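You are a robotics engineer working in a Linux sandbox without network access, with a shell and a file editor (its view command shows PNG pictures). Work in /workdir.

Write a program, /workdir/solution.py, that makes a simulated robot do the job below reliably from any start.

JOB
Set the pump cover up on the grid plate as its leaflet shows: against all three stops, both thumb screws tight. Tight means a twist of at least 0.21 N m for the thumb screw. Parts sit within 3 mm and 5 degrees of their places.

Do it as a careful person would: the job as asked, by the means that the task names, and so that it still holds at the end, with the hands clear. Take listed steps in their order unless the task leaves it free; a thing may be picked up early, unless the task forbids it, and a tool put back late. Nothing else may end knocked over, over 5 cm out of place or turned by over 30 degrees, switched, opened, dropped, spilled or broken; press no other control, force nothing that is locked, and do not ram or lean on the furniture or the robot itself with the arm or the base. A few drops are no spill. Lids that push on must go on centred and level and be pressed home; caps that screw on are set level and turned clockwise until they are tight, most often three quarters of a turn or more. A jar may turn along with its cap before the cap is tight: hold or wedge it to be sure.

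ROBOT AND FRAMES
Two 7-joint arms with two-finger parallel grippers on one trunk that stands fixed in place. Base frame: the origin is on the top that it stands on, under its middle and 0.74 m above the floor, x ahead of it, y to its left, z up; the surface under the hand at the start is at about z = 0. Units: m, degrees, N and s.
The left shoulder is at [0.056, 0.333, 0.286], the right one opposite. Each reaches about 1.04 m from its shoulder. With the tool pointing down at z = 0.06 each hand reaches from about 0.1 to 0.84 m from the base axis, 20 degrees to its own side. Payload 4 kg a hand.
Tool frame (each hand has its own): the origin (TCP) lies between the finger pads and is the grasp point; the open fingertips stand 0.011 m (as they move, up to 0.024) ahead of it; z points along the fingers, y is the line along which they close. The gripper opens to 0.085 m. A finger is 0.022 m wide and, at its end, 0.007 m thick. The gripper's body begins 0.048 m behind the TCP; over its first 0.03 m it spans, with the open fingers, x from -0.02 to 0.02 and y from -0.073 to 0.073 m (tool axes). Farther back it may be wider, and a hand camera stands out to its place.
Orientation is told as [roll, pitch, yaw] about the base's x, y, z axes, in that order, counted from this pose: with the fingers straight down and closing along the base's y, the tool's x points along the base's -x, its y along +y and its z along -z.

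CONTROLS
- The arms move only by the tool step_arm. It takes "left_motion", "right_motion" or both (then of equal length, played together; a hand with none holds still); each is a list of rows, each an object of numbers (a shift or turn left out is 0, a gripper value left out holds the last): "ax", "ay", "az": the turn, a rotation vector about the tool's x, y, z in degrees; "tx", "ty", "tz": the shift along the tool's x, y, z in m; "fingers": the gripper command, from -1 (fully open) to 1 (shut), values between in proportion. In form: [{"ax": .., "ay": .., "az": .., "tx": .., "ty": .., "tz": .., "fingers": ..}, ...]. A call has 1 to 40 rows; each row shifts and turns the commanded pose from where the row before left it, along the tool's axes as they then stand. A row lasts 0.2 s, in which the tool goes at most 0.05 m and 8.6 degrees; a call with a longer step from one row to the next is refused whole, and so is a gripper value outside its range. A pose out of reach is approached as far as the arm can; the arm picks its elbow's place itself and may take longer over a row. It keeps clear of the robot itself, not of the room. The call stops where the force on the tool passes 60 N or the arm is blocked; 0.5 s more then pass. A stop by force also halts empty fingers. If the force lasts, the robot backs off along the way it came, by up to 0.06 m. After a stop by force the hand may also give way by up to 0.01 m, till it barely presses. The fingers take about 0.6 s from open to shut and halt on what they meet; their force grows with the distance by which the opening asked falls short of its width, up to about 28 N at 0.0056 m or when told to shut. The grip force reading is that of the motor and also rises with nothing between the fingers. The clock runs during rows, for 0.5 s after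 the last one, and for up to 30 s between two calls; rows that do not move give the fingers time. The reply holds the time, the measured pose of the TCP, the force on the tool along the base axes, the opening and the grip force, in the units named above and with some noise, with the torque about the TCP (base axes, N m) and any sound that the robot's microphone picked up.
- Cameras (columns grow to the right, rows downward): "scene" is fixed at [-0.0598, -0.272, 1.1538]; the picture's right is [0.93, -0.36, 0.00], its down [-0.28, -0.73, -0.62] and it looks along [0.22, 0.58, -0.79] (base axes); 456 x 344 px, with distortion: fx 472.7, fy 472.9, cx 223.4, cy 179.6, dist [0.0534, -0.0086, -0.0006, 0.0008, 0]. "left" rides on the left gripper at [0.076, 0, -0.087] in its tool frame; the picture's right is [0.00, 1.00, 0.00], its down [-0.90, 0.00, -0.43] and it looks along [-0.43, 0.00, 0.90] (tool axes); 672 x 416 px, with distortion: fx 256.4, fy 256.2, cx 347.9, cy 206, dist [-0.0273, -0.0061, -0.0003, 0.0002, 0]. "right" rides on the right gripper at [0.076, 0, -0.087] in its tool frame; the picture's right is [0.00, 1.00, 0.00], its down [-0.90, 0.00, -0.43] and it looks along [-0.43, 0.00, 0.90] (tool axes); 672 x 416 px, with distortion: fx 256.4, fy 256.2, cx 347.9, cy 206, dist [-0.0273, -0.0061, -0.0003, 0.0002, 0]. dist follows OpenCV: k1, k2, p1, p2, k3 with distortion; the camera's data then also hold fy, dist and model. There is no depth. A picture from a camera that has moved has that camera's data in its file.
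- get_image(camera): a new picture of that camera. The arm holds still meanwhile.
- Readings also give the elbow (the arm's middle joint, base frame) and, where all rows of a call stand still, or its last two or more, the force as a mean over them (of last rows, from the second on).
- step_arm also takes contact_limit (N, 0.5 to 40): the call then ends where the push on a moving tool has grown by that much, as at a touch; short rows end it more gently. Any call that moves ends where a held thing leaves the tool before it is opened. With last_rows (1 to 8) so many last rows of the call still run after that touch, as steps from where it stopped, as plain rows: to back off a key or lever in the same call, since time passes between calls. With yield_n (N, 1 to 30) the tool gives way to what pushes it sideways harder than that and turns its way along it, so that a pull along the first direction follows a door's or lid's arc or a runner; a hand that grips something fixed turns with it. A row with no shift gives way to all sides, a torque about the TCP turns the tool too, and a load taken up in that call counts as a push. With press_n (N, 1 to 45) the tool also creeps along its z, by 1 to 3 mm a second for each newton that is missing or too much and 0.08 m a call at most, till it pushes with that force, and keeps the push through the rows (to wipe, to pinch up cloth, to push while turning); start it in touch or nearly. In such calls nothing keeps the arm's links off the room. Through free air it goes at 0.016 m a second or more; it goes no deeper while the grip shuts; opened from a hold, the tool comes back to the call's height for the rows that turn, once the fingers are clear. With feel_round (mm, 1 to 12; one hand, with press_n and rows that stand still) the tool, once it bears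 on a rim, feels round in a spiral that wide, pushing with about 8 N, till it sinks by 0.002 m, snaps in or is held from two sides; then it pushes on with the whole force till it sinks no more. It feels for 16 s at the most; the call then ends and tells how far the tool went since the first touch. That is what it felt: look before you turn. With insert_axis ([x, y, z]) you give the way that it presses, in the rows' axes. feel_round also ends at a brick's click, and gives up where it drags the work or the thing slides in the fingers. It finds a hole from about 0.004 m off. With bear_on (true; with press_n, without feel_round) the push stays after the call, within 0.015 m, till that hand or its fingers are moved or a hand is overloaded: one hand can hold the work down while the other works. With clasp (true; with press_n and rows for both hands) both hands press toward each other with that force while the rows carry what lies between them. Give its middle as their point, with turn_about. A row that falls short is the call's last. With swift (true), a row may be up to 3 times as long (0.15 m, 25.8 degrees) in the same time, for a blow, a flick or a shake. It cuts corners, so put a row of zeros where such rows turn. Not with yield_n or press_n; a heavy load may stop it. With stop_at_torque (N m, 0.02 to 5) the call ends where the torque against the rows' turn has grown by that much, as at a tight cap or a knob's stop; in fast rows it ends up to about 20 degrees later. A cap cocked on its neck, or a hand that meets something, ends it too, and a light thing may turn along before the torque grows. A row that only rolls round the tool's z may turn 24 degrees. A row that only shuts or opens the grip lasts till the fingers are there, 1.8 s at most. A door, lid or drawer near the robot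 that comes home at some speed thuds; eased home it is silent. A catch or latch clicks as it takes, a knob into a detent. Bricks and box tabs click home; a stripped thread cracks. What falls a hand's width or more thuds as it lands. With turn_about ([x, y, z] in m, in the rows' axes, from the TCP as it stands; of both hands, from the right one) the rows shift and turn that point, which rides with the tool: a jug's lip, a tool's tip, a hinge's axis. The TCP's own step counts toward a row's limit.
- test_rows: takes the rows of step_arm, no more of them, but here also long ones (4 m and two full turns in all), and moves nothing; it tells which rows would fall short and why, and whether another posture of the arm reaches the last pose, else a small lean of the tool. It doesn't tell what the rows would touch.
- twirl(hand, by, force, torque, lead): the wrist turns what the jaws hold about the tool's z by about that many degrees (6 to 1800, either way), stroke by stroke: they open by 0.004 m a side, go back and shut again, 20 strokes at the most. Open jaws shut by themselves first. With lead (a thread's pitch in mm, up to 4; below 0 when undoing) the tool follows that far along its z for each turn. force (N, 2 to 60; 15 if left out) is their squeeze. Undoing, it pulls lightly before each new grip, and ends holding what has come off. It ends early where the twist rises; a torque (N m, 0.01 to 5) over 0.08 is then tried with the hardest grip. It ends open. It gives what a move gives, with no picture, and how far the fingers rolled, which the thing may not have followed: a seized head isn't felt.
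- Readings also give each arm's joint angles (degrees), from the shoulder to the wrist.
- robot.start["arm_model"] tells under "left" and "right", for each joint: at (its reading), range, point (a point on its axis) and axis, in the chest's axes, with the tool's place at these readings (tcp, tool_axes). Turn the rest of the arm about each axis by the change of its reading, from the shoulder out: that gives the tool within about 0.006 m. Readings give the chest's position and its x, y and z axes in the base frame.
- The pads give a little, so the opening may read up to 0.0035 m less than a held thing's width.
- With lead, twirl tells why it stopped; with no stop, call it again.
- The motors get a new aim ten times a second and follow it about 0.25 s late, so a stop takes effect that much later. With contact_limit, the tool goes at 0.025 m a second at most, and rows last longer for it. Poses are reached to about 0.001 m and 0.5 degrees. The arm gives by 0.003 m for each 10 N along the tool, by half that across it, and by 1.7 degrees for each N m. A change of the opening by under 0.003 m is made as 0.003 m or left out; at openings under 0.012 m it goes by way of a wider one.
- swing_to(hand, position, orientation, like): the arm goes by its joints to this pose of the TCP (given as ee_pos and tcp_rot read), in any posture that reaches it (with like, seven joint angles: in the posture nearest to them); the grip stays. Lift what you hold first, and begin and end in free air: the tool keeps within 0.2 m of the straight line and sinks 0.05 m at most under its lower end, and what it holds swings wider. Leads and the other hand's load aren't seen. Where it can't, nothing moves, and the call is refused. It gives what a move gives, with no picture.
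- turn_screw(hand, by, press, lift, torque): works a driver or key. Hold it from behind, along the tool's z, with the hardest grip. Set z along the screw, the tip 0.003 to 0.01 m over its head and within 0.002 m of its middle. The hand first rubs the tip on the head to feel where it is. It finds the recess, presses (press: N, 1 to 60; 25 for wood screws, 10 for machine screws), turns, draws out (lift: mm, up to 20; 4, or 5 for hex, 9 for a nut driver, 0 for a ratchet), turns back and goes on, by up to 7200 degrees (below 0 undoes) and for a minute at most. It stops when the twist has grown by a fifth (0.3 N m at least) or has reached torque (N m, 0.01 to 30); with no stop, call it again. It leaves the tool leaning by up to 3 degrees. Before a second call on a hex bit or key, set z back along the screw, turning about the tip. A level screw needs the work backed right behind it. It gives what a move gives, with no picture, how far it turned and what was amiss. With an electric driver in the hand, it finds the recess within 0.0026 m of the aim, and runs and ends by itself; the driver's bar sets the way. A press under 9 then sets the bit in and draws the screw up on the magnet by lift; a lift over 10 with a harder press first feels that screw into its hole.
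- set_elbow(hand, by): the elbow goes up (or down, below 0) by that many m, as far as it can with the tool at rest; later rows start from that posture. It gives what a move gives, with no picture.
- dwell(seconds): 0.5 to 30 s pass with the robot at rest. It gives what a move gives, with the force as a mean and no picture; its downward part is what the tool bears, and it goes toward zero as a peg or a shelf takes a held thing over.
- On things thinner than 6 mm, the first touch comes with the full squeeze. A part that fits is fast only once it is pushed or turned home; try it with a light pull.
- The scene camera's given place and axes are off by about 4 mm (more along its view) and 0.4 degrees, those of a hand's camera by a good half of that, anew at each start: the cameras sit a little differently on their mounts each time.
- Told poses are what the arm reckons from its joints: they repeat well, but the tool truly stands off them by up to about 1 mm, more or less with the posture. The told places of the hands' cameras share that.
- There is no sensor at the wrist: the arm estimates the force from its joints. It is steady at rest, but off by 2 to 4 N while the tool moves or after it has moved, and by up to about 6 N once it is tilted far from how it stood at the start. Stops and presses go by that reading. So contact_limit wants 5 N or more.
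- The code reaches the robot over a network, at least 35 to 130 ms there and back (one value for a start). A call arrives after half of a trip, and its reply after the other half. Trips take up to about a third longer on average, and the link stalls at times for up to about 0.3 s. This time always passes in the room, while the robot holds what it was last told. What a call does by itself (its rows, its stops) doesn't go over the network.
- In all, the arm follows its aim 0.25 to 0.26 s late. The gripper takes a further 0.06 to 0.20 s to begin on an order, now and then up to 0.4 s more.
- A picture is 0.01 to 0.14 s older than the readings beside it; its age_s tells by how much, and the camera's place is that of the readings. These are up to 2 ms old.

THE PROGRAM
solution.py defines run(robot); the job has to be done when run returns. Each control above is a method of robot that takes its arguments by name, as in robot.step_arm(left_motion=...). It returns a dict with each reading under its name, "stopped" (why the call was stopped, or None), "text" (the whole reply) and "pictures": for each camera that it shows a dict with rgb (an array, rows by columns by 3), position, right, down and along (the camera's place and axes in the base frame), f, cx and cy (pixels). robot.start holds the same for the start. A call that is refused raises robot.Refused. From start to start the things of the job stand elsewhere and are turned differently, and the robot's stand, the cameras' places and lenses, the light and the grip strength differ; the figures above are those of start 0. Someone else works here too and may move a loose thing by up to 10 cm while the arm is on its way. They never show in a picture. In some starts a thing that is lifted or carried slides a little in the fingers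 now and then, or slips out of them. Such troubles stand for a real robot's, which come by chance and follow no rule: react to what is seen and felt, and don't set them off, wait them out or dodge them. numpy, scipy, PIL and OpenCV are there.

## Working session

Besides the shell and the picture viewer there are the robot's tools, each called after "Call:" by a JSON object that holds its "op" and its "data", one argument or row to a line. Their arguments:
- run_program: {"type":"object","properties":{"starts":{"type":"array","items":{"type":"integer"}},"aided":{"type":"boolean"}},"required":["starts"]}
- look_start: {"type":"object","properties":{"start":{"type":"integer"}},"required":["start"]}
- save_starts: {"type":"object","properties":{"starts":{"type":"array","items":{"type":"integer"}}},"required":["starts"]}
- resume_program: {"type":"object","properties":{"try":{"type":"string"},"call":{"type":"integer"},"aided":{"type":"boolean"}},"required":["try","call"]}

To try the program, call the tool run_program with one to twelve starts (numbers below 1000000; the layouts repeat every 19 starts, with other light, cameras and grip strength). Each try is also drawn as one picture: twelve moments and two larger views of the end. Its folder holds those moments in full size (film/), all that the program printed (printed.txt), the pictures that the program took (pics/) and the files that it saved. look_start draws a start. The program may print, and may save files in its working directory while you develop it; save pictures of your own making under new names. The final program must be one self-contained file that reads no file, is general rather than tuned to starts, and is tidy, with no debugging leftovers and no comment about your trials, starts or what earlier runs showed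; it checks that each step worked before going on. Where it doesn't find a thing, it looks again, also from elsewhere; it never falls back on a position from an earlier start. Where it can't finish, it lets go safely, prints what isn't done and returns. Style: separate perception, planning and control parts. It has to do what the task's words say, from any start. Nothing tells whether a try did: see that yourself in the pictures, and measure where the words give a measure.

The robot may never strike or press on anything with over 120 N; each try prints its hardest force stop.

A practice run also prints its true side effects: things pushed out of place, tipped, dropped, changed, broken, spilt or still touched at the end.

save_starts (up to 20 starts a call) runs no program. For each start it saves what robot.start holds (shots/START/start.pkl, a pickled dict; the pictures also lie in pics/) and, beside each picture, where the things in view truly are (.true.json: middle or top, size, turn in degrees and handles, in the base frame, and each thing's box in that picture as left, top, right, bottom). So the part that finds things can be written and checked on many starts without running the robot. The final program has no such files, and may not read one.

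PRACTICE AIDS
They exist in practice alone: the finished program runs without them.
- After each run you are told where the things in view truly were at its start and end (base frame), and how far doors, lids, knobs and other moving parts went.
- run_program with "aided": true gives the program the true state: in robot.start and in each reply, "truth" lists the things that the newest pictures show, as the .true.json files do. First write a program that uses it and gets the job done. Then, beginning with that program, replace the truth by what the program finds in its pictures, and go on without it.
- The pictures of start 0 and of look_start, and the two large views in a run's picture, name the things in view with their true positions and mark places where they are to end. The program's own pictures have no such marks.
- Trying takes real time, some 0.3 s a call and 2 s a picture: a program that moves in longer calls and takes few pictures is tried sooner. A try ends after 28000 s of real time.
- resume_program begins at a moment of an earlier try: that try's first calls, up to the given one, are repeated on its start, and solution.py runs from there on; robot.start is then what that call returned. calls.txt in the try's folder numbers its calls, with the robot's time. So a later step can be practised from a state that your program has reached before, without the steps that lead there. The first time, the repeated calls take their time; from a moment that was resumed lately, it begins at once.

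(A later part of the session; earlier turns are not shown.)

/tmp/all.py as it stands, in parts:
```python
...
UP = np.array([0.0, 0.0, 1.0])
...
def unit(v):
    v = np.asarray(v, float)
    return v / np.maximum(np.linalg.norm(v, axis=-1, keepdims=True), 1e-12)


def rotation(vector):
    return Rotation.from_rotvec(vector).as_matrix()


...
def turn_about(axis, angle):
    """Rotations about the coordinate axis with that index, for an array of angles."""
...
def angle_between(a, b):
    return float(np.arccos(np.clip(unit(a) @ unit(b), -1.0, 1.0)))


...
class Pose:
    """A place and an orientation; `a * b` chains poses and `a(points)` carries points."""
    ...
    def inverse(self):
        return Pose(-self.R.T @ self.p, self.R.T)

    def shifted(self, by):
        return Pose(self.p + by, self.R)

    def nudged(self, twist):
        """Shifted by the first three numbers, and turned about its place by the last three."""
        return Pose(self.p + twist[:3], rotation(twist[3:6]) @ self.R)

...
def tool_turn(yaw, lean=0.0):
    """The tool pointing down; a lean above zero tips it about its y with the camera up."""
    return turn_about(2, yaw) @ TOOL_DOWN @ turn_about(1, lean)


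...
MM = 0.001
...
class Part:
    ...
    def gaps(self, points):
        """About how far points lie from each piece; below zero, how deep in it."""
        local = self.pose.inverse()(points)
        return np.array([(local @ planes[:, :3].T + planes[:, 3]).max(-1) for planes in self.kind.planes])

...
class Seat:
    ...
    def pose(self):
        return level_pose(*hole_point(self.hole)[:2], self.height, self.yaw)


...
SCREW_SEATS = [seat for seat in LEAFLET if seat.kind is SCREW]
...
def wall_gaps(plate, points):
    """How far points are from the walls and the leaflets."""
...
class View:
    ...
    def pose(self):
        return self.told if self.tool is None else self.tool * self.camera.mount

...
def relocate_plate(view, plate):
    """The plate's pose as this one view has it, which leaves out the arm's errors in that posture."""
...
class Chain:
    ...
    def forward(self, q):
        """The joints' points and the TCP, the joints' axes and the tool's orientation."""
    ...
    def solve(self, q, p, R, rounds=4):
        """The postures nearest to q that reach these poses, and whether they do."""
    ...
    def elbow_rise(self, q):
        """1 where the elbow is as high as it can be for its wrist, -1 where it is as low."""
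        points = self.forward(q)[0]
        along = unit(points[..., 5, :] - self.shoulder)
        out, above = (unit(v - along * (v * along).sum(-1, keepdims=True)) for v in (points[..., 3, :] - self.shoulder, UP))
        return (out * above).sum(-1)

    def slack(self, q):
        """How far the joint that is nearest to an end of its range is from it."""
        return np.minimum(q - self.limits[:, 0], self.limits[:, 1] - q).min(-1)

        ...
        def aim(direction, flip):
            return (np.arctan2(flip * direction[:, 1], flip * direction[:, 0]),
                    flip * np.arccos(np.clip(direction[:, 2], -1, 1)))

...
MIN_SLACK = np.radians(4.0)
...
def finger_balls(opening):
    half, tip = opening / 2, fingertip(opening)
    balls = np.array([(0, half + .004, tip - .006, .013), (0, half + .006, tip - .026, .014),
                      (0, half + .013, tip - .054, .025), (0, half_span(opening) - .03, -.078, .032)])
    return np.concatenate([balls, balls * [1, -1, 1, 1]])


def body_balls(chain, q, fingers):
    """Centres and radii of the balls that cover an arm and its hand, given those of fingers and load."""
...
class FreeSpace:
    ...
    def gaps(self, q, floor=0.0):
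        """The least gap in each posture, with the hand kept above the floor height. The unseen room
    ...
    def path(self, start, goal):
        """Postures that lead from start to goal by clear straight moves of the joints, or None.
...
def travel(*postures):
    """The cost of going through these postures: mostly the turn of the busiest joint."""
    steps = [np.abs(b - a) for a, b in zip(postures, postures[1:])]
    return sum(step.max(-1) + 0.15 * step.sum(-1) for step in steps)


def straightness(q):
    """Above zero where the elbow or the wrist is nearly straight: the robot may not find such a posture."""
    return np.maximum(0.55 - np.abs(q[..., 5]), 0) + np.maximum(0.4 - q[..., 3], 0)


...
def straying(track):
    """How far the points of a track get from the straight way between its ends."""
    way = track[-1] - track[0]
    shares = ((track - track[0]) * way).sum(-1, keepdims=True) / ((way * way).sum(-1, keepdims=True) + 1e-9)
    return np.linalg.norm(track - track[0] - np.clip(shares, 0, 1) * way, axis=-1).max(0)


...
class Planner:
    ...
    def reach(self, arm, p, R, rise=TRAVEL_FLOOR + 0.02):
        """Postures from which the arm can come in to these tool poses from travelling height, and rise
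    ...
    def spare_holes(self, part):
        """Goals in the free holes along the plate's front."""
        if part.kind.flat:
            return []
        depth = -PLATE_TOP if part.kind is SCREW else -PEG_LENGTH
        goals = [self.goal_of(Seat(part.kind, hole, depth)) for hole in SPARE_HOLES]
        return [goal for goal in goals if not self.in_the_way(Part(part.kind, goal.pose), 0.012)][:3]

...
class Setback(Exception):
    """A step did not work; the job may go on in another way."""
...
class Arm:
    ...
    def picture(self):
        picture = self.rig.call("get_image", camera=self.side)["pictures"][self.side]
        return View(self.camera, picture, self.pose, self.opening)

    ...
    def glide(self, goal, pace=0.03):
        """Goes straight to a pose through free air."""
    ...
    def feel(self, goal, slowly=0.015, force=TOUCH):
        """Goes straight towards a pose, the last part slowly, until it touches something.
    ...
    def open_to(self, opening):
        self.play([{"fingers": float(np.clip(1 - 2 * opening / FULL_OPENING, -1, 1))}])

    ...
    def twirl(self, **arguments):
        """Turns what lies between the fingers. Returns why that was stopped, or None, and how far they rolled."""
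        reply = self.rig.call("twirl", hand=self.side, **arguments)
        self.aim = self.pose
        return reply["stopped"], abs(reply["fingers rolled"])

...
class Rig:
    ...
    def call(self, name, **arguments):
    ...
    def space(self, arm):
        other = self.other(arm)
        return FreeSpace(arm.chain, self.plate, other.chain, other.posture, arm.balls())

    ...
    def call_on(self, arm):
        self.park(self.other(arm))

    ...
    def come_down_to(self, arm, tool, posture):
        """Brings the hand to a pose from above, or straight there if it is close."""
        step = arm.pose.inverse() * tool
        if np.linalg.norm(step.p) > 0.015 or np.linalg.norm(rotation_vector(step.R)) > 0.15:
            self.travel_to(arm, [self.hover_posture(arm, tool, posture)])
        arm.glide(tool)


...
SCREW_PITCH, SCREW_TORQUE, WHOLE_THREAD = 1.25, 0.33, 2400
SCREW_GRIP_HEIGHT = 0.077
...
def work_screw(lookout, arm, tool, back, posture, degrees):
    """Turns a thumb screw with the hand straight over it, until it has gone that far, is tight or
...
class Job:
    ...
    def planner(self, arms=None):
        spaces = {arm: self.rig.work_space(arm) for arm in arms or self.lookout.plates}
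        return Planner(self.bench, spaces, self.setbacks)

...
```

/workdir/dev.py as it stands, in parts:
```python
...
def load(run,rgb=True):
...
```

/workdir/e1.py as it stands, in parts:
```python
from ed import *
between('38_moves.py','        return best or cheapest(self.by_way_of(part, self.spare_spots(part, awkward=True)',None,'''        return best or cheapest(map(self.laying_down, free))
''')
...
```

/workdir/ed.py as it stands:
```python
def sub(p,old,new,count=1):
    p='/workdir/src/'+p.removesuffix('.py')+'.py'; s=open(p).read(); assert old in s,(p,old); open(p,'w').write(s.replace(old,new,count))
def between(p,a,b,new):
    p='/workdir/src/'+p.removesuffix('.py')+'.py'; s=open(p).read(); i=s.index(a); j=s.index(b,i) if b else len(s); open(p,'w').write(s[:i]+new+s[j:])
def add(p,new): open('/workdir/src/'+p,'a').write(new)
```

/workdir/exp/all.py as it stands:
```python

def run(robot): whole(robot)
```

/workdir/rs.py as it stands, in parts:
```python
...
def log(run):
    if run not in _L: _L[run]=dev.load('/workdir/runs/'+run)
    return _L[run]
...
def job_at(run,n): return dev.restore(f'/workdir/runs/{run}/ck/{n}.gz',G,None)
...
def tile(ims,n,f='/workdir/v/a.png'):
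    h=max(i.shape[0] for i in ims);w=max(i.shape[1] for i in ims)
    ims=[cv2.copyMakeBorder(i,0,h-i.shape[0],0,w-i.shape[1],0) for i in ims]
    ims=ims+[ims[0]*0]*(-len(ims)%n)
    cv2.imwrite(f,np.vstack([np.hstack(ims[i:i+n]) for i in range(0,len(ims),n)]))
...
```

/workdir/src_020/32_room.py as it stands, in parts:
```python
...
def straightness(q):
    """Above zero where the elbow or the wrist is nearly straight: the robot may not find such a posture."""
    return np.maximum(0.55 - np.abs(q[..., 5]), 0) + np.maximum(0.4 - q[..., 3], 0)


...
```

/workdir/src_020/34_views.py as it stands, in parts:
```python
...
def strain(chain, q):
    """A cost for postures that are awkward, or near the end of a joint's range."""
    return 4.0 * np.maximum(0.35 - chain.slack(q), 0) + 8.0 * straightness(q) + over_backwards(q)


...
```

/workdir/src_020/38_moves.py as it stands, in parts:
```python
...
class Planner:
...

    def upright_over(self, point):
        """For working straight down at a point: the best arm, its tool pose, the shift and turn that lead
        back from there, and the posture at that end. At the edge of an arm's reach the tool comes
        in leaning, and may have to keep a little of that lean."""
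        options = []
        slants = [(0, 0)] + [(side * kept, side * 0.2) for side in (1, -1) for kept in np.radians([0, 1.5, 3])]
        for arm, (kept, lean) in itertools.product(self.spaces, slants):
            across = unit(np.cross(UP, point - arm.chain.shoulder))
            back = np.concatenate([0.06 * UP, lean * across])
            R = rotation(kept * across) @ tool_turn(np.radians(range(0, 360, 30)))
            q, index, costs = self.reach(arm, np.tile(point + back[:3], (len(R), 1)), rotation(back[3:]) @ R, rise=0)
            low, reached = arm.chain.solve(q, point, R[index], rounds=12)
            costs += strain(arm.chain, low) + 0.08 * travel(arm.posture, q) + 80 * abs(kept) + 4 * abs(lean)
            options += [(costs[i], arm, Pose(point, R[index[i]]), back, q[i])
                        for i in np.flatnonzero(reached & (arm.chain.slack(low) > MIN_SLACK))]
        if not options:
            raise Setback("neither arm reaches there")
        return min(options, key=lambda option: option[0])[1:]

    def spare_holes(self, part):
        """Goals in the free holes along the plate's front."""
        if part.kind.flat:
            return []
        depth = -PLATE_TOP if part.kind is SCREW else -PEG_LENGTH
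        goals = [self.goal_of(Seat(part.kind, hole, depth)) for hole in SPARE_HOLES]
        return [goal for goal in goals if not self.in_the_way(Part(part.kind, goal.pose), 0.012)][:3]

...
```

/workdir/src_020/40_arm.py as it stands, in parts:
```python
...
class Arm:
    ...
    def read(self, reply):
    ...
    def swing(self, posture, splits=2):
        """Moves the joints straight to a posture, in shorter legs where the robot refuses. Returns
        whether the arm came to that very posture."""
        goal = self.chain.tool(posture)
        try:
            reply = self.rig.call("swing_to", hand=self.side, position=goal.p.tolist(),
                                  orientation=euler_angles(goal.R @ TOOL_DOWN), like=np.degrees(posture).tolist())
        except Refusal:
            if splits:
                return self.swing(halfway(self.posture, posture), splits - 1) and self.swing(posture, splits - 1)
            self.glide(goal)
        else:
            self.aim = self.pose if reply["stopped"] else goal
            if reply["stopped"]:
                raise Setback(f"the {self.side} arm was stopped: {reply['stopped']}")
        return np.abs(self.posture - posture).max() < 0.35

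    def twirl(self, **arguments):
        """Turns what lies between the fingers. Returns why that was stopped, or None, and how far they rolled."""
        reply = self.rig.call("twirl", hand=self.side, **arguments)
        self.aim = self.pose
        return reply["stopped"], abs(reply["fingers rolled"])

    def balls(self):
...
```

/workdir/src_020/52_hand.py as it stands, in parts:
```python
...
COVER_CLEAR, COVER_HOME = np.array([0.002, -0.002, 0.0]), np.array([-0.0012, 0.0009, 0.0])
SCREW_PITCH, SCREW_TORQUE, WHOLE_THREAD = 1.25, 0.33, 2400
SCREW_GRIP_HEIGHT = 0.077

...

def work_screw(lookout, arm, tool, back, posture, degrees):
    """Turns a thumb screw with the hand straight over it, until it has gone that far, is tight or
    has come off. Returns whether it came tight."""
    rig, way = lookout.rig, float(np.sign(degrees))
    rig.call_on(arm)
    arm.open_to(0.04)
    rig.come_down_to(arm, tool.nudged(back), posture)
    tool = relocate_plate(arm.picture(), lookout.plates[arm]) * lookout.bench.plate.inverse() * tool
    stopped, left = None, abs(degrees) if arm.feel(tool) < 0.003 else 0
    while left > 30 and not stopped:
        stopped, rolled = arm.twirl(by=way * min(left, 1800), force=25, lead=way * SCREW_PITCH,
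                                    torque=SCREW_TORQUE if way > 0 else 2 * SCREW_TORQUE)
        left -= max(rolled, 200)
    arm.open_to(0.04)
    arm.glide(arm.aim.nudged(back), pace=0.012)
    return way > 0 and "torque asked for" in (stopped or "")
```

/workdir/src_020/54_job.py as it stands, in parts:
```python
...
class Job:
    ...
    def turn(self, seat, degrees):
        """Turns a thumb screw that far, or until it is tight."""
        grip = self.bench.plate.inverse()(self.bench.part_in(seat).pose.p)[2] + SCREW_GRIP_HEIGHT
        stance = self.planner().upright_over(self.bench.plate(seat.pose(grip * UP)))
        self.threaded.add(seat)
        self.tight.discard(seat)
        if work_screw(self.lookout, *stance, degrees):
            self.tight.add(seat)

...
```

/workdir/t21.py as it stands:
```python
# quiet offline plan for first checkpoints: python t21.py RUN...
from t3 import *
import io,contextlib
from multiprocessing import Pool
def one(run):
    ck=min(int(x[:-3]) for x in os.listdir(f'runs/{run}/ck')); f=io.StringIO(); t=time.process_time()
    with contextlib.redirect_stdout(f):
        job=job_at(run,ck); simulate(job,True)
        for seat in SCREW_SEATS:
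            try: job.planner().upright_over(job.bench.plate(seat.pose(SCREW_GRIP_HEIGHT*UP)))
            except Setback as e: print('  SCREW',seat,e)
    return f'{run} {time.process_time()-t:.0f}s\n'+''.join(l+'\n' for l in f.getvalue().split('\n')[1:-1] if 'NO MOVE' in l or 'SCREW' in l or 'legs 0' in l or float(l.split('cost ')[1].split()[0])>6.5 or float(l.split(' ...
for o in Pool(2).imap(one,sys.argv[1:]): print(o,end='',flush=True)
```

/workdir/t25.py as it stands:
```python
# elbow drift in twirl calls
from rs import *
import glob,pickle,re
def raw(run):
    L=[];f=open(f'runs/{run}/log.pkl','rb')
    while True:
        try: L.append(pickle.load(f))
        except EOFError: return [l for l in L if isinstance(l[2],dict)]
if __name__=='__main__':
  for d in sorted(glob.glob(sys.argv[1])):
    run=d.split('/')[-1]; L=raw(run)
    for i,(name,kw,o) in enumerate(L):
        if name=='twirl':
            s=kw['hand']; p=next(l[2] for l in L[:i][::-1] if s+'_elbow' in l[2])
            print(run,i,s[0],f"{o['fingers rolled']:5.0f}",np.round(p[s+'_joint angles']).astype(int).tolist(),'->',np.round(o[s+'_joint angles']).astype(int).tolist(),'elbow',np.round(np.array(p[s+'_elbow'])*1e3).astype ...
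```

```bash
cd /workdir && awk '/== CK 7[0-9] /{p=1} p{print} /== CK 1[0-9][0-9]/{if(p)exit}' runs/020_start23/trace.txt | cut -c1-190 | head -50; cat > t27.py <<'E'
from t25 import *
run,a,b=sys.argv[1],int(sys.argv[2]),int(sys.argv[3]); L=raw(run); job=job_at(run,max(int(x[:-3]) for x in os.listdir(f'runs/{run}/ck')))
for i in range(a,b+1):
    name,kw,o=L[i]; s='left' if 'left_motion' in kw or kw.get('hand')=='left' or kw.get('camera')=='left' else 'right'; arm=job.rig.arms[s=='right']; arm.read(o)
    c,r=body_balls(arm.chain,arm.posture[None],finger_balls(arm.opening)); g=(wall_gaps(job.bench.plate,c[0,1:])-r[1:])
    print(i,name,s[0],np.round(o[s+'_joint angles']).astype(int).tolist(),'like',np.round(kw.get('like',[])).astype(int).tolist(),'elbow',o[s+'_elbow'],f'gap {g.min():.3f} ball {g.argmin()+1}')
E
python t27.py 020_start23 84 100; sed -n 140,230p src/40_arm.py
```

```text
# ======================================================================================
# Control: getting about. One arm works while the other waits, high over its own side.
# ======================================================================================

class Rig:
    """The robot's two arms."""

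    def __init__(self, robot):
        self.robot = robot
        self.arms = [Arm(self, side) for side in ("left", "right")]
        self.plate = None
        self.parking = {}

    def call(self, name, **arguments):
        try:
            reply = getattr(self.robot, name)(**arguments)
        except self.robot.Refused as refusal:
            raise Refusal(f"{name} was refused: {refusal}") from None
        for arm in self.arms:
            arm.read(reply)
        return reply

    def other(self, arm):
        return self.arms[arm is self.arms[0]]

    def space(self, arm):
        other = self.other(arm)
        return FreeSpace(arm.chain, self.plate, other.chain, other.posture, arm.balls())

    def work_space(self, arm):
        """An arm's free space for gripping, once the other one is parked."""
        other = self.other(arm)
        parked = self.parking.get(other)
        if parked is None:
            parked = parking_postures(self.space(other), other.posture)[0]
        return FreeSpace(arm.chain, self.plate, other.chain, parked, finger_balls(0.036))

    def rise(self, arm):
        lift = self.space(arm).floor_lift(arm.posture[None])[0]
        if lift > 0.004:
            arm.glide(arm.pose.shifted(lift * UP))

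    def travel_to(self, arm, postures):
        """Takes an arm to the first of these postures to which there is a clear way."""
        self.rise(arm)
        for posture in postures[:4]:
            for _ in range(3):
                path = self.space(arm).path(arm.posture, posture)
                if not path:
                    break
                if all(arm.swing(leg) for corner in path for leg in swings(arm.chain, arm.posture, corner)):
                    return
        raise Setback(f"there is no clear way for the {arm.side} arm")

    def park(self, arm):
        if arm not in self.parking or np.abs(self.parking[arm] - arm.posture).max() > 0.1:
            self.rise(arm)
            self.travel_to(arm, parking_postures(self.space(arm), arm.posture))
            self.parking[arm] = arm.posture

    def call_on(self, arm):
        self.park(self.other(arm))

    def hover_posture(self, arm, tool, posture):
        """The posture like this one that has the hand at travelling height over a pose."""
        low, _ = arm.chain.solve(posture[None], tool.p[None], tool.R[None], rounds=8)
        lift = max(self.space(arm).floor_lift(low)[0], 0)
        high, reached = arm.chain.solve(low, (tool.p + lift * UP)[None], tool.R[None], rounds=8)
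        if not reached[0] or arm.chain.slack(high[0]) < MIN_SLACK / 2:
            raise Setback(f"the {arm.side} arm does not reach")
        return high[0]

    def can_carry(self, move):
        """Whether there is a clear way from one end of a move to the other."""
        ends = [self.hover_posture(move.arm, stance.stand_off, stance.posture) for stance in (move.pick, move.place)]
        return self.space(move.arm).path(*ends) is not None

    def come_down_to(self, arm, tool, posture):
        """Brings the hand to a pose from above, or straight there if it is close."""
        step = arm.pose.inverse() * tool
        if np.linalg.norm(step.p) > 0.015 or np.linalg.norm(rotation_vector(step.R)) > 0.15:
            self.travel_to(arm, [self.hover_posture(arm, tool, posture)])
        arm.glide(tool)Traceback (most recent call last):
  File "/workdir/t27.py", line 6, in <module>
    print(i,name,s[0],np.round(o[s+'_joint angles']).astype(int).tolist(),'like',np.round(kw.get('like',[])).astype(int).tolist(),'elbow',o[s+'_elbow'],f'gap {g.min():.3f} ball {g.argmin()+1}')
                               ~^^^^^^^^^^^^^^^^^^^
KeyError: 'right_joint angles'
```

```bash
cd /workdir && sed -i "s/^    name,kw,o=L\[i\]; s=/    name,kw,o=L[i]\n    if name=='get_image': continue\n    s=/" t27.py && python t27.py 020_start23 84 102; grep -n -A32 "  #84 " runs/020_start23/trace.txt | cut -c1-180; grep -B8 -A3 "did not get there" runs/020_start23/trace.txt | cut -c1-180
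```

```text
85 step_arm r [62, 40, -2, 97, 2, 43, 26] like [] elbow [0.194, -0.0941, 0.6071] gap 0.214 ball 21
86 step_arm r [61, 42, -2, 98, 2, 40, 26] like [] elbow [0.201, -0.0831, 0.596] gap 0.202 ball 21
87 step_arm r [61, 43, -2, 98, 2, 40, 26] like [] elbow [0.201, -0.0831, 0.596] gap 0.195 ball 21
88 step_arm r [61, 35, -3, 94, 2, 51, 26] like [] elbow [0.1821, -0.1228, 0.6321] gap 0.239 ball 21
90 step_arm r [61, 33, -3, 93, 2, 54, 26] like [] elbow [0.177, -0.1329, 0.6393] gap 0.247 ball 18
91 swing_to r [42, -11, 21, 56, 16, 95, 18] like [43, -11, 22, 56, 17, 95, 17] elbow [0.0059, -0.3861, 0.6991] gap 0.280 ball 21
92 swing_to l [5, -14, -1, 83, 19, 34, 72] like [4, -15, -1, 83, 18, 34, 73] elbow [-0.0451, 0.3439, 0.6931] gap 0.039 ball 6
93 swing_to l [8, -10, 0, 83, 28, 21, 65] like [9, -10, 0, 83, 28, 21, 65] elbow [-0.0101, 0.346, 0.7001] gap 0.037 ball 6
94 step_arm l [125, -12, 93, 87, 25, -9, 88] like [] elbow [0.1151, 0.3879, 0.699] gap -0.006 ball 6
95 step_arm l [125, -12, 93, 87, 25, -9, 88] like [] elbow [0.1151, 0.3879, 0.699] gap -0.005 ball 6
96 swing_to l [82, 14, 82, 102, 78, -33, 46] like [84, 16, 86, 102, 78, -36, 44] elbow [0.085, 0.2281, 0.693] gap 0.052 ball 21
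97 swing_to l [42, 42, 78, 118, 132, -61, -1] like [43, 43, 79, 118, 131, -63, 1] elbow [0.278, 0.1439, 0.594] gap 0.012 ball 19
99 step_arm l [42, 43, 76, 119, 130, -60, 0] like [] elbow [0.2841, 0.144, 0.59] gap 0.012 ball 19
101 step_arm l [42, 43, 76, 119, 130, -60, 0] like [] elbow [0.2841, 0.144, 0.59] gap 0.012 ball 19
102 step_arm l [42, 43, 77, 119, 131, -60, 0] like [] elbow [0.282, 0.1439, 0.591] gap 0.013 ball 19
99:  #84 img right
100-[in_hand 0.1s] d[-0.0, 0.1, 0.4] r[0.0, -0.0, 0.0] like 0.92 agree 0.89
101-  #85 step_ r t199 1 [-0.0, -0.4, 11.7]   -> [282.2, 100.2, 67.0] [-0.1, -0.1, -89.7] F[-1.0, -2.0, 1.0] o20.0
102-  #86 step_ r t203 16 [-0.0, -0.0, 23.0]  {'contact_limit': 7.0} -> [282.7, 100.2, 44.7] [-0.1, -0.1, -89.7] F[-1.0, -1.0, 2.0] o20.0
103-  #87 step_ r t204 1 [0.0, 0.0, 0.0] [0.16]  -> [282.6, 99.9, 44.3] [-0.1, -0.1, -89.7] F[-1.0, -1.0, -0.0] o35.7
104-  #88 step_ r t206 6 [0.0, 0.0, -80.0]   -> [282.3, 99.6, 124.7] [-0.1, 0.0, -89.7] F[-0.0, 0.0, 0.0] o35.7
105-  #89 img right
106-[release 0.1s] ended d[-0.1, 0.4, 0.2] r[0.1, 0.2, 0.2]
107-== CK 89 rest at hole (1, 0)
108-[towards 0.8s] l rest (-0.308,0.111) T0 -> (1, 0) w20 lean -0/0 gap 8.0/8.0 cost 2.8
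109-  #90 step_ r t208 1 [-0.2, -0.2, -20.2]   -> [281.7, 99.1, 144.5] [0.0, 0.0, -89.7] F[-1.0, -0.0, 0.0] o35.7
110-  #91 swing r t212     -> [420.0, -312.9, 679.8] [22.9, 33.8, -142.7] F[0.0, 2.0, 1.0] o35.7
111-  #92 swing l t217     -> [548.6, 334.9, 749.5] [-79.2, -0.8, 95.0] F[-2.0, 3.0, 3.0] o85.1
112-  #92 swing_to REFUSED it found no way there; nothing moved
113-  #93 swing l t218     -> [596.4, 303.1, 777.8] [-87.9, -1.9, 91.4] F[-2.0, 4.0, 3.0] o85.1
114-  #93 swing_to REFUSED it found no way there; nothing moved
115-  #93 swing_to REFUSED it found no way there; nothing moved
116-  #94 step_ l t222 9 [230.0, -0.6, 106.2]   -> [634.9, 54.1, 774.8] [-101.6, -11.5, 59.2] F[-2.0, 3.0, 4.0] o85.1 STOP stopped in row 9 (left hand): the arm was blocked; the co
117-NOTE 94 ['the left upper arm leant on something, up to 50 N']
118-  #95 step_ l t223 1 [0.0, 0.0, 0.0] [0.16]  -> [635.6, 55.6, 774.1] [-101.5, -11.1, 59.3] F[-2.0, 2.0, 4.0] o35.7
119-NOTE 95 ['the left upper arm leant on something, up to 9 N']
120-  #96 swing l t227     -> [648.2, 81.7, 547.9] [-73.5, -38.6, 48.5] F[-2.0, 1.0, 3.0] o35.7
121-NOTE 96 ['the left upper arm leant on something, up to 12 N']
122-  #97 swing l t230     -> [422.9, 378.8, 130.8] [0.0, -0.2, 60.1] F[-1.0, -1.0, 1.0] o35.7
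123-  #98 img left
124-  #99 step_ l t231 1 [0.0, -0.0, 10.7]   -> [422.8, 378.4, 120.3] [0.1, -0.3, 60.0] F[-1.0, -1.0, 2.0] o35.7
125-  #100 img left
126-[identify 0.4s] 0.95 T0 d[-0.1, -0.6, 2.3] r[0.0, -0.0, -2.1]
127-[sighted 4.0s] l rest (-0.308,0.111) T0 -> (1, 0) w20 lean -0/0 gap 8.0/8.0 cost 2.5
128-  #101 step_ l t234 1 [0.0, 0.0, 0.0] [0.16]  -> [422.8, 378.3, 120.6] [0.0, -0.3, 60.1] F[-2.0, -1.0, 2.0] o35.7
129-  #102 step_ l t234 1 [0.6, -0.2, -2.3]   -> [423.0, 377.4, 122.8] [0.0, -0.3, 60.1] F[-2.0, -1.0, 1.0] o35.7
130-  #103 step_ l t240 27 [-0.0, 0.0, 80.0]  {'contact_limit': 7.0} -> [423.1, 377.9, 43.3] [0.1, -0.3, 60.1] F[-2.0, -1.0, 1.0] o35.7
131-  #104 step_ l t242 1 [0.0, 0.0, 0.0] [1.0]  -> [423.1, 377.9, 43.1] [0.0, -0.3, 60.1] F[-2.0, -1.0, 1.0] o20.0
  #147 step_ r t317 2 [7.3, 33.1, 3.1]   -> [125.6, 210.5, 144.4] [-0.2, 0.0, 75.1] F[0.0, 1.0, 0.0] o31.3
  #147 swing_to REFUSED it found no way there; nothing moved
  #147 swing_to REFUSED it found no way there; nothing moved
  #147 swing_to REFUSED it found no way there; nothing moved
  #148 step_ r t318 1 [3.3, 1.5, 2.1]   -> [124.9, 209.1, 142.7] [-0.1, -0.1, 75.1] F[1.0, 0.0, 0.0] o31.5
  #148 swing_to REFUSED it found no way there; nothing moved
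  #149 step_ r t319 1 [1.5, 1.1, 1.7]   -> [125.1, 209.2, 142.7] [0.4, 0.2, 75.6] F[-0.0, 1.0, 0.0] o31.5
  #150 step_ r t320 1 [2.9, 2.1, 2.4]   -> [125.0, 209.1, 142.7] [0.3, 0.2, 75.6] F[-0.0, 1.0, 0.0] o31.5
PRINT Setback: the right hand did not get there.
== CK 150 stop at hole (-1, 2)
[towards 6.5s] r stop (-0.139,-0.187) T0 -> (-1, 2) w16 lean -15/-15 gap 8.0/8.0 cost 2.9
  #151 swing r t331     -> [302.6, 355.5, 206.6] [-32.6, -32.4, 102.1] F[-2.0, 1.0, -2.0] o31.5
```

```bash
cd /workdir && grep -c "NOTE" runs/01[6-9]*/trace.txt runs/020*/trace.txt | grep -v ":0"; grep "NOTE" runs/01[6-9]*/trace.txt runs/020*/trace.txt | cut -c1-150; cat > t28.py <<'E'
from rs import *
import glob,pickle
tot=0
for d in sorted(sum((glob.glob(a) for a in sys.argv[1:]),[])):
    run=d.split('/')[-1]
    if not os.path.exists(d+'/ck'): continue
    job=job_at(run,max(int(x[:-3]) for x in os.listdir(d+'/ck'))); f=open(d+'/log.pkl','rb'); n=-1; last=False
    while True:
        try: name,kw,o=pickle.load(f)
        except EOFError: break
        if name=='swing_to': tot+=1
        if isinstance(o,dict):
            n+=1
            if last and name=='step_arm': print('      -> glide')
            last=False
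            for a in job.rig.arms: a.read(o)
        elif name=='swing_to':
            a=job.rig.arms[kw['hand']=='right']; q=np.radians(kw['like']); sp=job.rig.space(a); last=True
            Q=np.linspace(a.posture,q,15); T=a.chain.forward(Q)[0][:,-1]
            print(run[1:3]+run[9:],n,a.side[0],np.degrees(a.posture).round().astype(int).tolist(),np.round(kw['like']).astype(int).tolist(),f'gap {sp.gaps(q[None])[0]:.3f} min {sp.gaps(Q).min():.3f} stray {straying(T):.2f} rise {a.chain.elbow_rise(q):.2f}',o[:0 if 'no way' in o else 60])
print(tot)
E
python t28.py 'runs/019*' 'runs/020*' | sed 's/, /,/g'
```

```text
runs/016_start29/trace.txt:1
runs/016_start31/trace.txt:2
runs/020_start23/trace.txt:3
runs/020_start26/trace.txt:2
runs/016_start29/trace.txt:NOTE 116 ['heard: thud']
runs/016_start31/trace.txt:NOTE 483 ['the left upper arm leant on something, up to 132 N']
runs/016_start31/trace.txt:NOTE 484 ['the left upper arm leant on something, up to 30 N']
runs/020_start23/trace.txt:NOTE 94 ['the left upper arm leant on something, up to 50 N']
runs/020_start23/trace.txt:NOTE 95 ['the left upper arm leant on something, up to 9 N']
runs/020_start23/trace.txt:NOTE 96 ['the left upper arm leant on something, up to 12 N']
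runs/020_start26/trace.txt:NOTE 427 ['the left upper arm leant on something, up to 381 N']
runs/020_start26/trace.txt:NOTE 428 ['the left upper arm leant on something, up to 60 N']
1916 437 r [42,13,0,123,-40,29,-99] [80,46,0,74,21,83,-58] gap 0.021 min 0.021 stray 0.03 rise 1.00 
1916 438 r [61,29,0,98,-9,56,-79] [80,46,0,74,21,83,-58] gap 0.021 min 0.021 stray 0.01 rise 1.00 
1916 439 r [69,38,-2,86,6,70,-69] [80,46,0,74,21,83,-58] gap 0.021 min 0.021 stray 0.00 rise 1.00 
      -> glide
1932 360 l [10,10,-48,111,-8,55,-82] [-64,-9,-105,127,-11,51,-65] gap 0.068 min 0.017 stray 0.02 rise 0.97 
2020 116 l [13,27,-59,123,56,65,-10] [21,14,-13,133,72,-32,-8] gap 0.061 min 0.061 stray 0.06 rise 1.00 
2023 92 l [5,-15,-1,83,19,34,72] [24,9,5,85,65,-32,34] gap 0.054 min 0.016 stray 0.09 rise 1.00 
2023 93 l [8,-10,0,83,28,21,65] [24,9,5,85,65,-32,34] gap 0.054 min 0.017 stray 0.06 rise 1.00 
2023 93 l [8,-10,0,83,28,21,65] [21,5,4,84,58,-21,40] gap 0.040 min 0.017 stray 0.04 rise 1.00 
      -> glide
2023 144 r [37,56,-57,70,33,76,120] [53,56,-64,78,50,76,137] gap 0.012 min 0.012 stray 0.00 rise 0.62 
2023 145 r [46,55,-59,74,40,75,130] [53,56,-64,78,50,76,137] gap 0.012 min 0.012 stray 0.00 rise 0.62 
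2023 146 r [50,55,-60,76,43,75,134] [53,56,-64,78,50,76,137] gap 0.012 min 0.012 stray 0.00 rise 0.62 
      -> glide
2023 147 r [50,70,-88,78,70,92,127] [51,64,-77,78,60,84,133] gap 0.015 min 0.011 stray 0.00 rise 0.40 
2023 147 r [50,70,-88,78,70,92,127] [50,67,-82,78,65,88,130] gap 0.012 min 0.011 stray 0.00 rise 0.31 
2023 147 r [50,70,-88,78,70,92,127] [50,68,-85,78,67,90,129] gap 0.011 min 0.011 stray 0.00 rise 0.26 
      -> glide
2023 148 r [50,70,-87,78,70,92,127] [50,67,-82,78,65,88,130] gap 0.012 min 0.012 stray 0.00 rise 0.31 
      -> glide
2023 331 l [124,14,153,57,156,-98,-44] [108,17,95,74,100,-32,-40] gap 0.084 min 0.076 stray 0.04 rise 0.83 
2023 332 l [119,14,124,65,132,-63,-44] [108,17,95,74,100,-32,-40] gap 0.084 min 0.081 stray 0.01 rise 0.83 
2037 567 r [51,40,-58,87,45,81,2] [50,50,-66,67,45,91,3] gap 0.020 min 0.017 stray 0.00 rise 0.63 
2037 568 r [52,44,-60,77,44,85,3] [50,50,-66,67,45,91,3] gap 0.020 min 0.016 stray 0.00 rise 0.63 
2037 568 r [52,44,-60,77,44,85,3] [51,47,-63,72,44,88,3] gap 0.016 min 0.016 stray 0.00 rise 0.68 
      -> glide
2037 579 r [34,52,-79,76,36,78,22] [48,60,-94,84,47,94,37] gap 0.019 min 0.019 stray 0.01 rise 0.25 
2526
```

```bash
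cd /workdir && cat > t29.py <<'E'
import glob,pickle,numpy as np,os
R=[]
for d in sorted(glob.glob('runs/01[3-9]*')+glob.glob('runs/02*')):
    if not os.path.exists(d+'/log.pkl'): continue
    f=open(d+'/log.pkl','rb'); q={}
    while True:
        try: name,kw,o=pickle.load(f)
        except EOFError: break
        if name=='swing_to' and kw['hand'] in q:
            ok=isinstance(o,dict); got=o[kw['hand']+'_joint angles'] if ok else [np.nan]*7
            R.append([ok,*q[kw['hand']],*kw['like'],*got])
        if isinstance(o,dict):
            for s in('left','right'):
                if s+'_joint angles' in o: q[s]=o[s+'_joint angles']
R=np.array(R,float); np.save('/tmp/sw.npy',R); ok=R[:,0]>0; a,b,g=R[:,1:8],R[:,8:15],R[:,15:]
cross=a[:,5]*b[:,5]<0
for lo,hi in zip([0,15,25,30,33,36,40,45,50,60],[15,25,30,33,36,40,45,50,60,130]):
    m=(abs(b[:,5])>=lo)&(abs(b[:,5])<hi)
    print(lo,hi,'same side',(m&~cross).sum(),'refused',(m&~cross&~ok).sum(),'| crossing',(m&cross).sum(),'refused',(m&cross&~ok).sum(),'| off>10deg',(m&ok&(abs(g-b).max(1)>10)).sum())
m=~ok&(abs(b[:,5])<45)
for r in R[m][-25:]: print(r[1:8].round().astype(int).tolist(),r[8:15].round().astype(int).tolist())
E
python t29.py
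```

```text
0 15 same side 0 refused 0 | crossing 1 refused 0 | off>10deg 0
15 25 same side 10 refused 0 | crossing 12 refused 6 | off>10deg 0
25 30 same side 10 refused 0 | crossing 7 refused 1 | off>10deg 0
30 33 same side 57 refused 2 | crossing 39 refused 8 | off>10deg 0
33 36 same side 66 refused 1 | crossing 21 refused 4 | off>10deg 0
36 40 same side 71 refused 1 | crossing 25 refused 2 | off>10deg 0
40 45 same side 158 refused 2 | crossing 10 refused 0 | off>10deg 1
45 50 same side 252 refused 0 | crossing 7 refused 0 | off>10deg 1
50 60 same side 1048 refused 5 | crossing 7 refused 0 | off>10deg 5
60 130 same side 4833 refused 38 | crossing 8 refused 0 | off>10deg 30
[-110, -45, 24, 105, -148, -48, -74] [-113, -57, 3, 101, -125, -33, -76]
[124, 14, 153, 57, 156, -98, 76] [104, 23, 105, 58, 97, -39, 66]
[39, 32, 49, 106, 151, -55, 68] [55, 22, 3, 116, 65, 32, 49]
[43, 30, 41, 108, 133, -38, 65] [55, 22, 3, 116, 65, 32, 49]
[47, 29, 35, 110, 118, -24, 62] [55, 22, 3, 116, 65, 32, 49]
[105, 52, 89, 118, 115, -34, -12] [77, 28, 26, 110, 49, 32, 27]
[100, 48, 77, 116, 101, -21, -4] [77, 28, 26, 110, 49, 32, 27]
[100, 48, 77, 116, 101, -21, -4] [82, 32, 37, 111, 59, 22, 21]
[104, 60, 88, 112, 110, -30, -43] [62, 25, 12, 109, 30, 39, 13]
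[104, 60, 88, 112, 110, -30, -43] [70, 32, 27, 110, 46, 25, 2]
[98, 55, 77, 112, 95, -20, -33] [70, 32, 27, 110, 46, 25, 2]
[93, 60, 85, 110, 92, -23, -81] [75, 52, 76, 108, -2, 38, -86]
[93, 60, 85, 110, 92, -23, -81] [79, 54, 78, 108, 17, 25, -85]
[93, 60, 85, 110, 92, -23, -81] [82, 55, 79, 109, 32, 16, -84]
[-7, 42, 79, 106, -76, 67, -140] [-3, 30, 14, 113, -110, -33, -57]
[-7, 38, 57, 108, -85, 36, -116] [-3, 30, 14, 113, -110, -33, -57]
[-7, 36, 47, 110, -91, 21, -103] [-3, 30, 14, 113, -110, -33, -57]
[34, 53, 78, 115, -51, 21, -127] [-17, 31, 10, 115, -99, -35, -52]
[34, 53, 78, 115, -51, 21, -127] [-7, 36, 23, 115, -90, -24, -67]
[13, 27, -59, 122, 56, 65, -10] [21, 14, -13, 133, 72, -32, -8]
[5, -14, -1, 83, 19, 34, 72] [24, 9, 5, 85, 65, -32, 34]
[8, -10, 0, 83, 28, 21, 65] [24, 9, 5, 85, 65, -32, 34]
[8, -10, 0, 83, 28, 21, 65] [21, 5, 4, 84, 58, -21, 40]
[124, 14, 153, 57, 156, -98, -44] [108, 17, 95, 74, 100, -32, -40]
[119, 14, 124, 65, 132, -63, -44] [108, 17, 95, 74, 100, -32, -40]
```

```bash
cd /workdir && cat > /tmp/e.py <<'E'
from ed import *
sub('32_room','np.maximum(0.55 - np.abs(q[..., 5]), 0)','np.maximum(0.72 - np.abs(q[..., 5]), 0)')
sub('40_arm','''        """Moves the joints straight to a posture, in shorter legs where the robot refuses. Returns
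        whether the arm came to that very posture."""''','''        """Moves the joints straight to a posture, in shorter legs where the robot refuses. Returns
        whether the arm came to that very posture. Only a small rest of the way is made by rows, in
        which the robot places its elbow without regard to the room."""''')
sub('40_arm','''            self.glide(goal)
        else:''','''            if np.abs(self.posture - posture).max() > 0.3 or straightness(posture) > 0:
                return False
            self.glide(goal)
        else:''')
sub('40_arm','''        """Turns what lies between the fingers. Returns why that was stopped, or None, and how far they rolled."""
        reply = self.rig.call("twirl", hand=self.side, **arguments)
        self.aim = self.pose
        return reply["stopped"], abs(reply["fingers rolled"])
''','''        """Turns what lies between the fingers. Returns why that was stopped, or None."""
        stopped = self.rig.call("twirl", hand=self.side, **arguments)["stopped"]
        self.aim = self.pose
        return stopped
''')
between('38_moves','    def upright_over(self, point):','    def spare_holes(','''    def room_to_roll(self, arm, q, p, R, roll):
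        """The least gap while the tool rolls from these postures, which swings the elbow round."""
        gaps = np.full(len(q), np.inf)
        for share in np.linspace(0, 1.25, 8):
            q, reached = arm.chain.solve(q, p, R @ turn_about(2, share * roll))
            gaps = np.minimum(gaps, np.where(reached & (arm.chain.slack(q) > MIN_SLACK), self.spaces[arm].gaps(q), -1))
        return gaps

    def upright_over(self, point, roll):
        """For rolling the tool straight over a point: the best arm, its tool pose, the shift and turn that
        lead back from there, and the posture at that end. At the edge of an arm's reach the tool comes
        in leaning, and may have to keep a little of that lean."""
        options = []
        slants = [(0, 0)] + [(side * kept, side * 0.2) for side in (1, -1) for kept in np.radians([0, 1.5, 3])]
        for arm, (kept, lean) in itertools.product(self.spaces, slants):
            across = unit(np.cross(UP, point - arm.chain.shoulder))
            back = np.concatenate([0.06 * UP, lean * across])
            R = rotation(kept * across) @ tool_turn(np.radians(range(0, 360, 30)))
            q, index, costs = self.reach(arm, np.tile(point + back[:3], (len(R), 1)), rotation(back[3:]) @ R, rise=0)
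            low, _ = arm.chain.solve(q, point, R[index], rounds=12)
            gaps = self.room_to_roll(arm, low, point, R[index], roll)
            costs += (strain(arm.chain, low) + 0.08 * travel(arm.posture, q) + 80 * abs(kept) + 4 * abs(lean)
                      + np.interp(gaps, [0, 0.05], [3, 0]))
            options += [(costs[i], arm, Pose(point, R[index[i]]), back, q[i]) for i in np.flatnonzero(gaps > 0.001)]
        if not options:
            raise Setback("neither arm reaches there")
        return min(options, key=lambda option: option[0])[1:]

''')
sub('52_hand','SCREW_PITCH, SCREW_TORQUE, WHOLE_THREAD = 1.25, 0.33, 2400\n','SCREW_PITCH, SCREW_TORQUE, WHOLE_THREAD, STROKE = 1.25, 0.33, 2400, 120\n')
between('52_hand','def work_screw(',None,'''def work_screw(lookout, arm, tool, back, posture, degrees):
    """Turns a thumb screw with the hand straight over it, until it has gone that far, is tight or has
    come off. Returns whether it came tight. Short strokes from one turn of the hand keep the elbow in."""
    rig, way = lookout.rig, float(np.sign(degrees))
    rig.call_on(arm)
    arm.open_to(0.04)
    rig.come_down_to(arm, tool.nudged(back), posture)
    tool = relocate_plate(arm.picture(), lookout.plates[arm]) * lookout.bench.plate.inverse() * tool
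    stopped = None
    if arm.feel(tool) < 0.003:
        for turned in np.arange(0, degrees, way * STROKE):
            arm.glide(tool.shifted(-turned / 360 * SCREW_PITCH * MM * UP))
            stopped = arm.twirl(by=way * STROKE, force=25, lead=way * SCREW_PITCH,
                                torque=SCREW_TORQUE if way > 0 else 2 * SCREW_TORQUE)
            if stopped:
                break
    arm.open_to(0.04)
    arm.glide(arm.aim.nudged(back), pace=0.012)
    return way > 0 and "torque asked for" in (stopped or "")
''')
sub('54_job','''upright_over(self.bench.plate(seat.pose(grip * UP)))''','''upright_over(self.bench.plate(seat.pose(grip * UP)), np.radians(STROKE) * np.sign(degrees))''')
E
PYTHONPATH=. python /tmp/e.py && sed -i 's/upright_over(job.bench.plate(seat.pose(SCREW_GRIP_HEIGHT\*UP)))/upright_over(job.bench.plate(seat.pose(SCREW_GRIP_HEIGHT*UP)),np.radians(STROKE))/' t21.py && cat src/34_views.py | sed -n 1,40p && cat > t30.py <<'E'
from rs import *
for run in sys.argv[1:]:
    job=job_at(run,max(int(x[:-3]) for x in os.listdir(f'runs/{run}/ck')))
    for a in job.rig.arms: a.posture=job.rig.parking[a]
    for seat in SCREW_SEATS:
      for way in (1,-1):
        P=job.planner(); t=time.process_time()
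        try: arm,tool,back,q=P.upright_over(job.bench.plate(seat.pose(SCREW_GRIP_HEIGHT*UP)),way*np.radians(STROKE))
        except Setback as e: print(run,seat.hole,way,e); continue
        low,_=arm.chain.solve(q[None],tool.p,tool.R[None],rounds=12); e=low
        for s in np.linspace(0,1,7): e,_=arm.chain.solve(e,tool.p,(tool.R@turn_about(2,s*way*np.radians(STROKE)))[None])
        E=lambda q:arm.chain.forward(q[0])[0][3]
        print(run,seat.hole,way,arm.side[0],np.degrees(low[0]).round().astype(int).tolist(),np.degrees(e[0]).round().astype(int).tolist(),f'lean {np.degrees(np.linalg.norm(back[3:])):.0f}/{np.degrees(angle_between(tool.axis,-UP)):.1f} gap {P.room_to_roll(arm,low,tool.p,tool.R[None],way*np.radians(STROKE))[0]:.3f} elbow wall {wall_gaps(job.bench.plate,E(low))-.068:.3f} {wall_gaps(job.bench.plate,E(e))-.068:.3f} {time.process_time()-t:.1f}s')
E
OMP_NUM_THREADS=1 python t30.py 020_start26 020_start25 020_start37 020_start20 019_start19 016_start28 016_start30 | sed 's/, /,/g'
```

```text
# ======================================================================================
# Planning: where to look from, and where to wait
# ======================================================================================

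FEW_SWIVELS = np.radians([-75, -50, -25, 0, 25, 50, 75])


def strain(chain, q):
    """A cost for postures that are awkward, or near the end of a joint's range."""
    return 4.0 * np.maximum(0.35 - chain.slack(q), 0) + 8.0 * straightness(q) + over_backwards(q)


def nearest_postures(space, now, p, R, swivels=FEW_SWIVELS):
    """For each tool pose that the arm can hold at travelling height, its cheapest posture."""
    q, index = space.chain.postures(p, R, swivels)
    cost = travel(now, q) + strain(space.chain, q)
    clear = np.flatnonzero(space.gaps(q, TRAVEL_FLOOR) > 0.018) if len(q) else index
    order = clear[np.argsort(cost[clear])]
    best = order[np.sort(np.unique(index[order], return_index=True)[1])]
    return q[best], index[best], cost[best]


def parking_postures(space, now):
    """Postures with the hand high over the arm's own side, the cheapest first."""
    y = space.chain.base[1]
    poses = [((x, y * side, z), turn_about(1, -pitch) @ TOOL_DOWN @ turn_about(2, roll))
             for x, side, z in ((.36, 1, .6), (.42, .95, .68), (.36, 1.2, .6))
             for pitch in np.radians([20, 40, 60]) for roll in np.radians(range(0, 360, 30))]
    p, R = (np.array(column) for column in zip(*poses))
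    return nearest_postures(space, now, p, R, np.radians([-30, -15, 0, 15, 30]))[0]


def easy_postures(space, p, R, floor):
    """All postures for these tool poses that are well clear of everything, and of their joints' ends."""
    q, _ = space.chain.postures(p, R, FEW_SWIVELS)
    return q[(space.gaps(q, floor) > 0.018) & (space.chain.slack(q) > 0.1) & (straightness(q) == 0) & ~over_backwards(q)]


def aimed_tools(targets, distances, tilts, chance):
020_start26 (-2,0) 1 l [32,38,79,137,-54,49,-34] [14,23,47,137,-32,32,58] lean 0/0.0 gap 0.106 elbow wall 0.374 0.386 0.8s
020_start26 (-2,0) -1 l [-72,43,-75,134,58,51,-43] [-56,25,-44,134,35,32,-136] lean 0/0.0 gap 0.060 elbow wall 0.080 0.201 0.7s
020_start26 (2,0) 1 r [56,72,-55,36,-129,-86,5] [59,69,-40,36,-142,-82,-111] lean 11/0.0 gap 0.084 elbow wall 0.367 0.393 1.2s
020_start26 (2,0) -1 r [61,67,-29,36,-153,-80,12] [58,70,-45,36,-138,-84,127] lean 11/0.0 gap 0.095 elbow wall 0.412 0.384 1.5s
020_start25 (-2,0) 1 l [22,41,78,133,-54,52,33] [5,25,47,133,-33,34,128] lean 0/0.0 gap 0.103 elbow wall 0.341 0.410 1.1s
020_start25 (-2,0) -1 l [-80,45,-74,130,59,53,87] [-65,28,-44,131,35,34,-7] lean 0/0.0 gap 0.092 elbow wall 0.112 0.226 1.0s
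020_start25 (2,0) 1 l [48,36,80,140,-53,47,41] [30,21,46,140,-31,30,133] lean 0/0.0 gap 0.109 elbow wall 0.428 0.467 1.1s
020_start25 (2,0) -1 l [-58,41,-75,137,58,49,91] [-42,24,-44,137,34,30,0] lean 0/0.0 gap 0.103 elbow wall 0.164 0.287 1.2s
020_start37 (-2,0) 1 r [71,38,0,96,0,46,-41] [92,40,33,97,-27,51,-138] lean 0/0.0 gap 0.071 elbow wall 0.418 0.437 1.2s
020_start37 (-2,0) -1 r [71,38,0,96,0,46,-41] [51,42,-32,95,28,51,55] lean 0/0.0 gap 0.098 elbow wall 0.418 0.324 1.3s
020_start37 (2,0) 1 l [31,35,-47,120,39,42,17] [18,52,-75,119,61,61,115] lean 0/0.0 gap 0.069 elbow wall 0.166 0.145 1.6s
020_start37 (2,0) -1 l [31,35,-47,120,39,42,47] [54,27,-14,121,11,34,-45] lean 0/0.0 gap 0.073 elbow wall 0.166 0.200 1.6s
020_start20 (-2,0) 1 r [30,58,-61,86,-127,-69,79] [41,47,-36,86,-149,-56,-25] lean 0/0.0 gap 0.091 elbow wall 0.294 0.369 1.8s
020_start20 (-2,0) -1 r [42,47,-34,86,-150,-56,36] [30,58,-61,86,-127,-68,140] lean 0/0.0 gap 0.079 elbow wall 0.373 0.295 1.8s
020_start20 (2,0) 1 l [23,38,-42,110,35,46,-55] [10,54,-70,110,58,63,45] lean 0/0.0 gap 0.063 elbow wall 0.145 0.100 1.7s
020_start20 (2,0) -1 l [23,38,-42,110,35,46,-25] [45,31,-9,111,8,39,-119] lean 0/0.0 gap 0.072 elbow wall 0.145 0.200 1.7s
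019_start19 (-2,0) 1 l [12,44,77,128,-55,55,-111] [-4,28,46,128,-34,37,-15] lean 0/0.0 gap 0.100 elbow wall 0.316 0.405 1.1s
019_start19 (-2,0) -1 l [-85,47,-73,125,58,55,-23] [-71,30,-44,125,35,37,-118] lean 0/0.0 gap 0.096 elbow wall 0.148 0.253 1.0s
019_start19 (2,0) 1 l [37,38,79,138,-54,49,-128] [19,22,46,138,-32,31,-36] lean 0/0.0 gap 0.107 elbow wall 0.389 0.449 1.0s
019_start19 (2,0) -1 l [-68,42,-75,135,58,50,-48] [-52,25,-44,135,34,31,-140] lean 0/0.0 gap 0.101 elbow wall 0.189 0.311 1.0s
016_start28 (-2,0) 1 l [19,36,80,140,-53,47,41] [0,21,46,140,-31,29,133] lean 0/0.0 gap 0.108 elbow wall 0.312 0.394 0.7s
016_start28 (-2,0) -1 l [-88,41,-75,137,58,48,60] [-71,23,-44,138,34,29,-30] lean 0/0.0 gap 0.103 elbow wall 0.131 0.246 0.7s
016_start28 (2,0) 1 r [80,75,53,17,-51,94,114] [80,76,59,17,-57,95,-5] lean 11/0.0 gap 0.051 elbow wall 0.433 0.433 1.3s
016_start28 (2,0) -1 r [80,75,53,17,-51,94,-36] [79,75,47,17,-45,93,83] lean 11/0.0 gap 0.051 elbow wall 0.432 0.431 1.2s
016_start30 (-2,0) 1 r [51,49,-33,81,29,59,-29] [67,44,-2,82,2,54,-130] lean 0/0.0 gap 0.130 elbow wall 0.349 0.434 1.3s
016_start30 (-2,0) -1 r [51,49,-33,81,29,59,-59] [40,59,-59,80,52,70,45] lean 0/0.0 gap 0.080 elbow wall 0.349 0.274 1.3s
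016_start30 (2,0) 1 r [36,40,-40,104,34,48,-33] [57,34,-7,105,6,42,-128] lean 0/0.0 gap 0.130 elbow wall 0.335 0.425 1.5s
016_start30 (2,0) -1 r [36,40,-40,104,34,48,-63] [24,55,-68,104,57,64,38] lean 0/0.0 gap 0.075 elbow wall 0.335 0.240 1.5s
```

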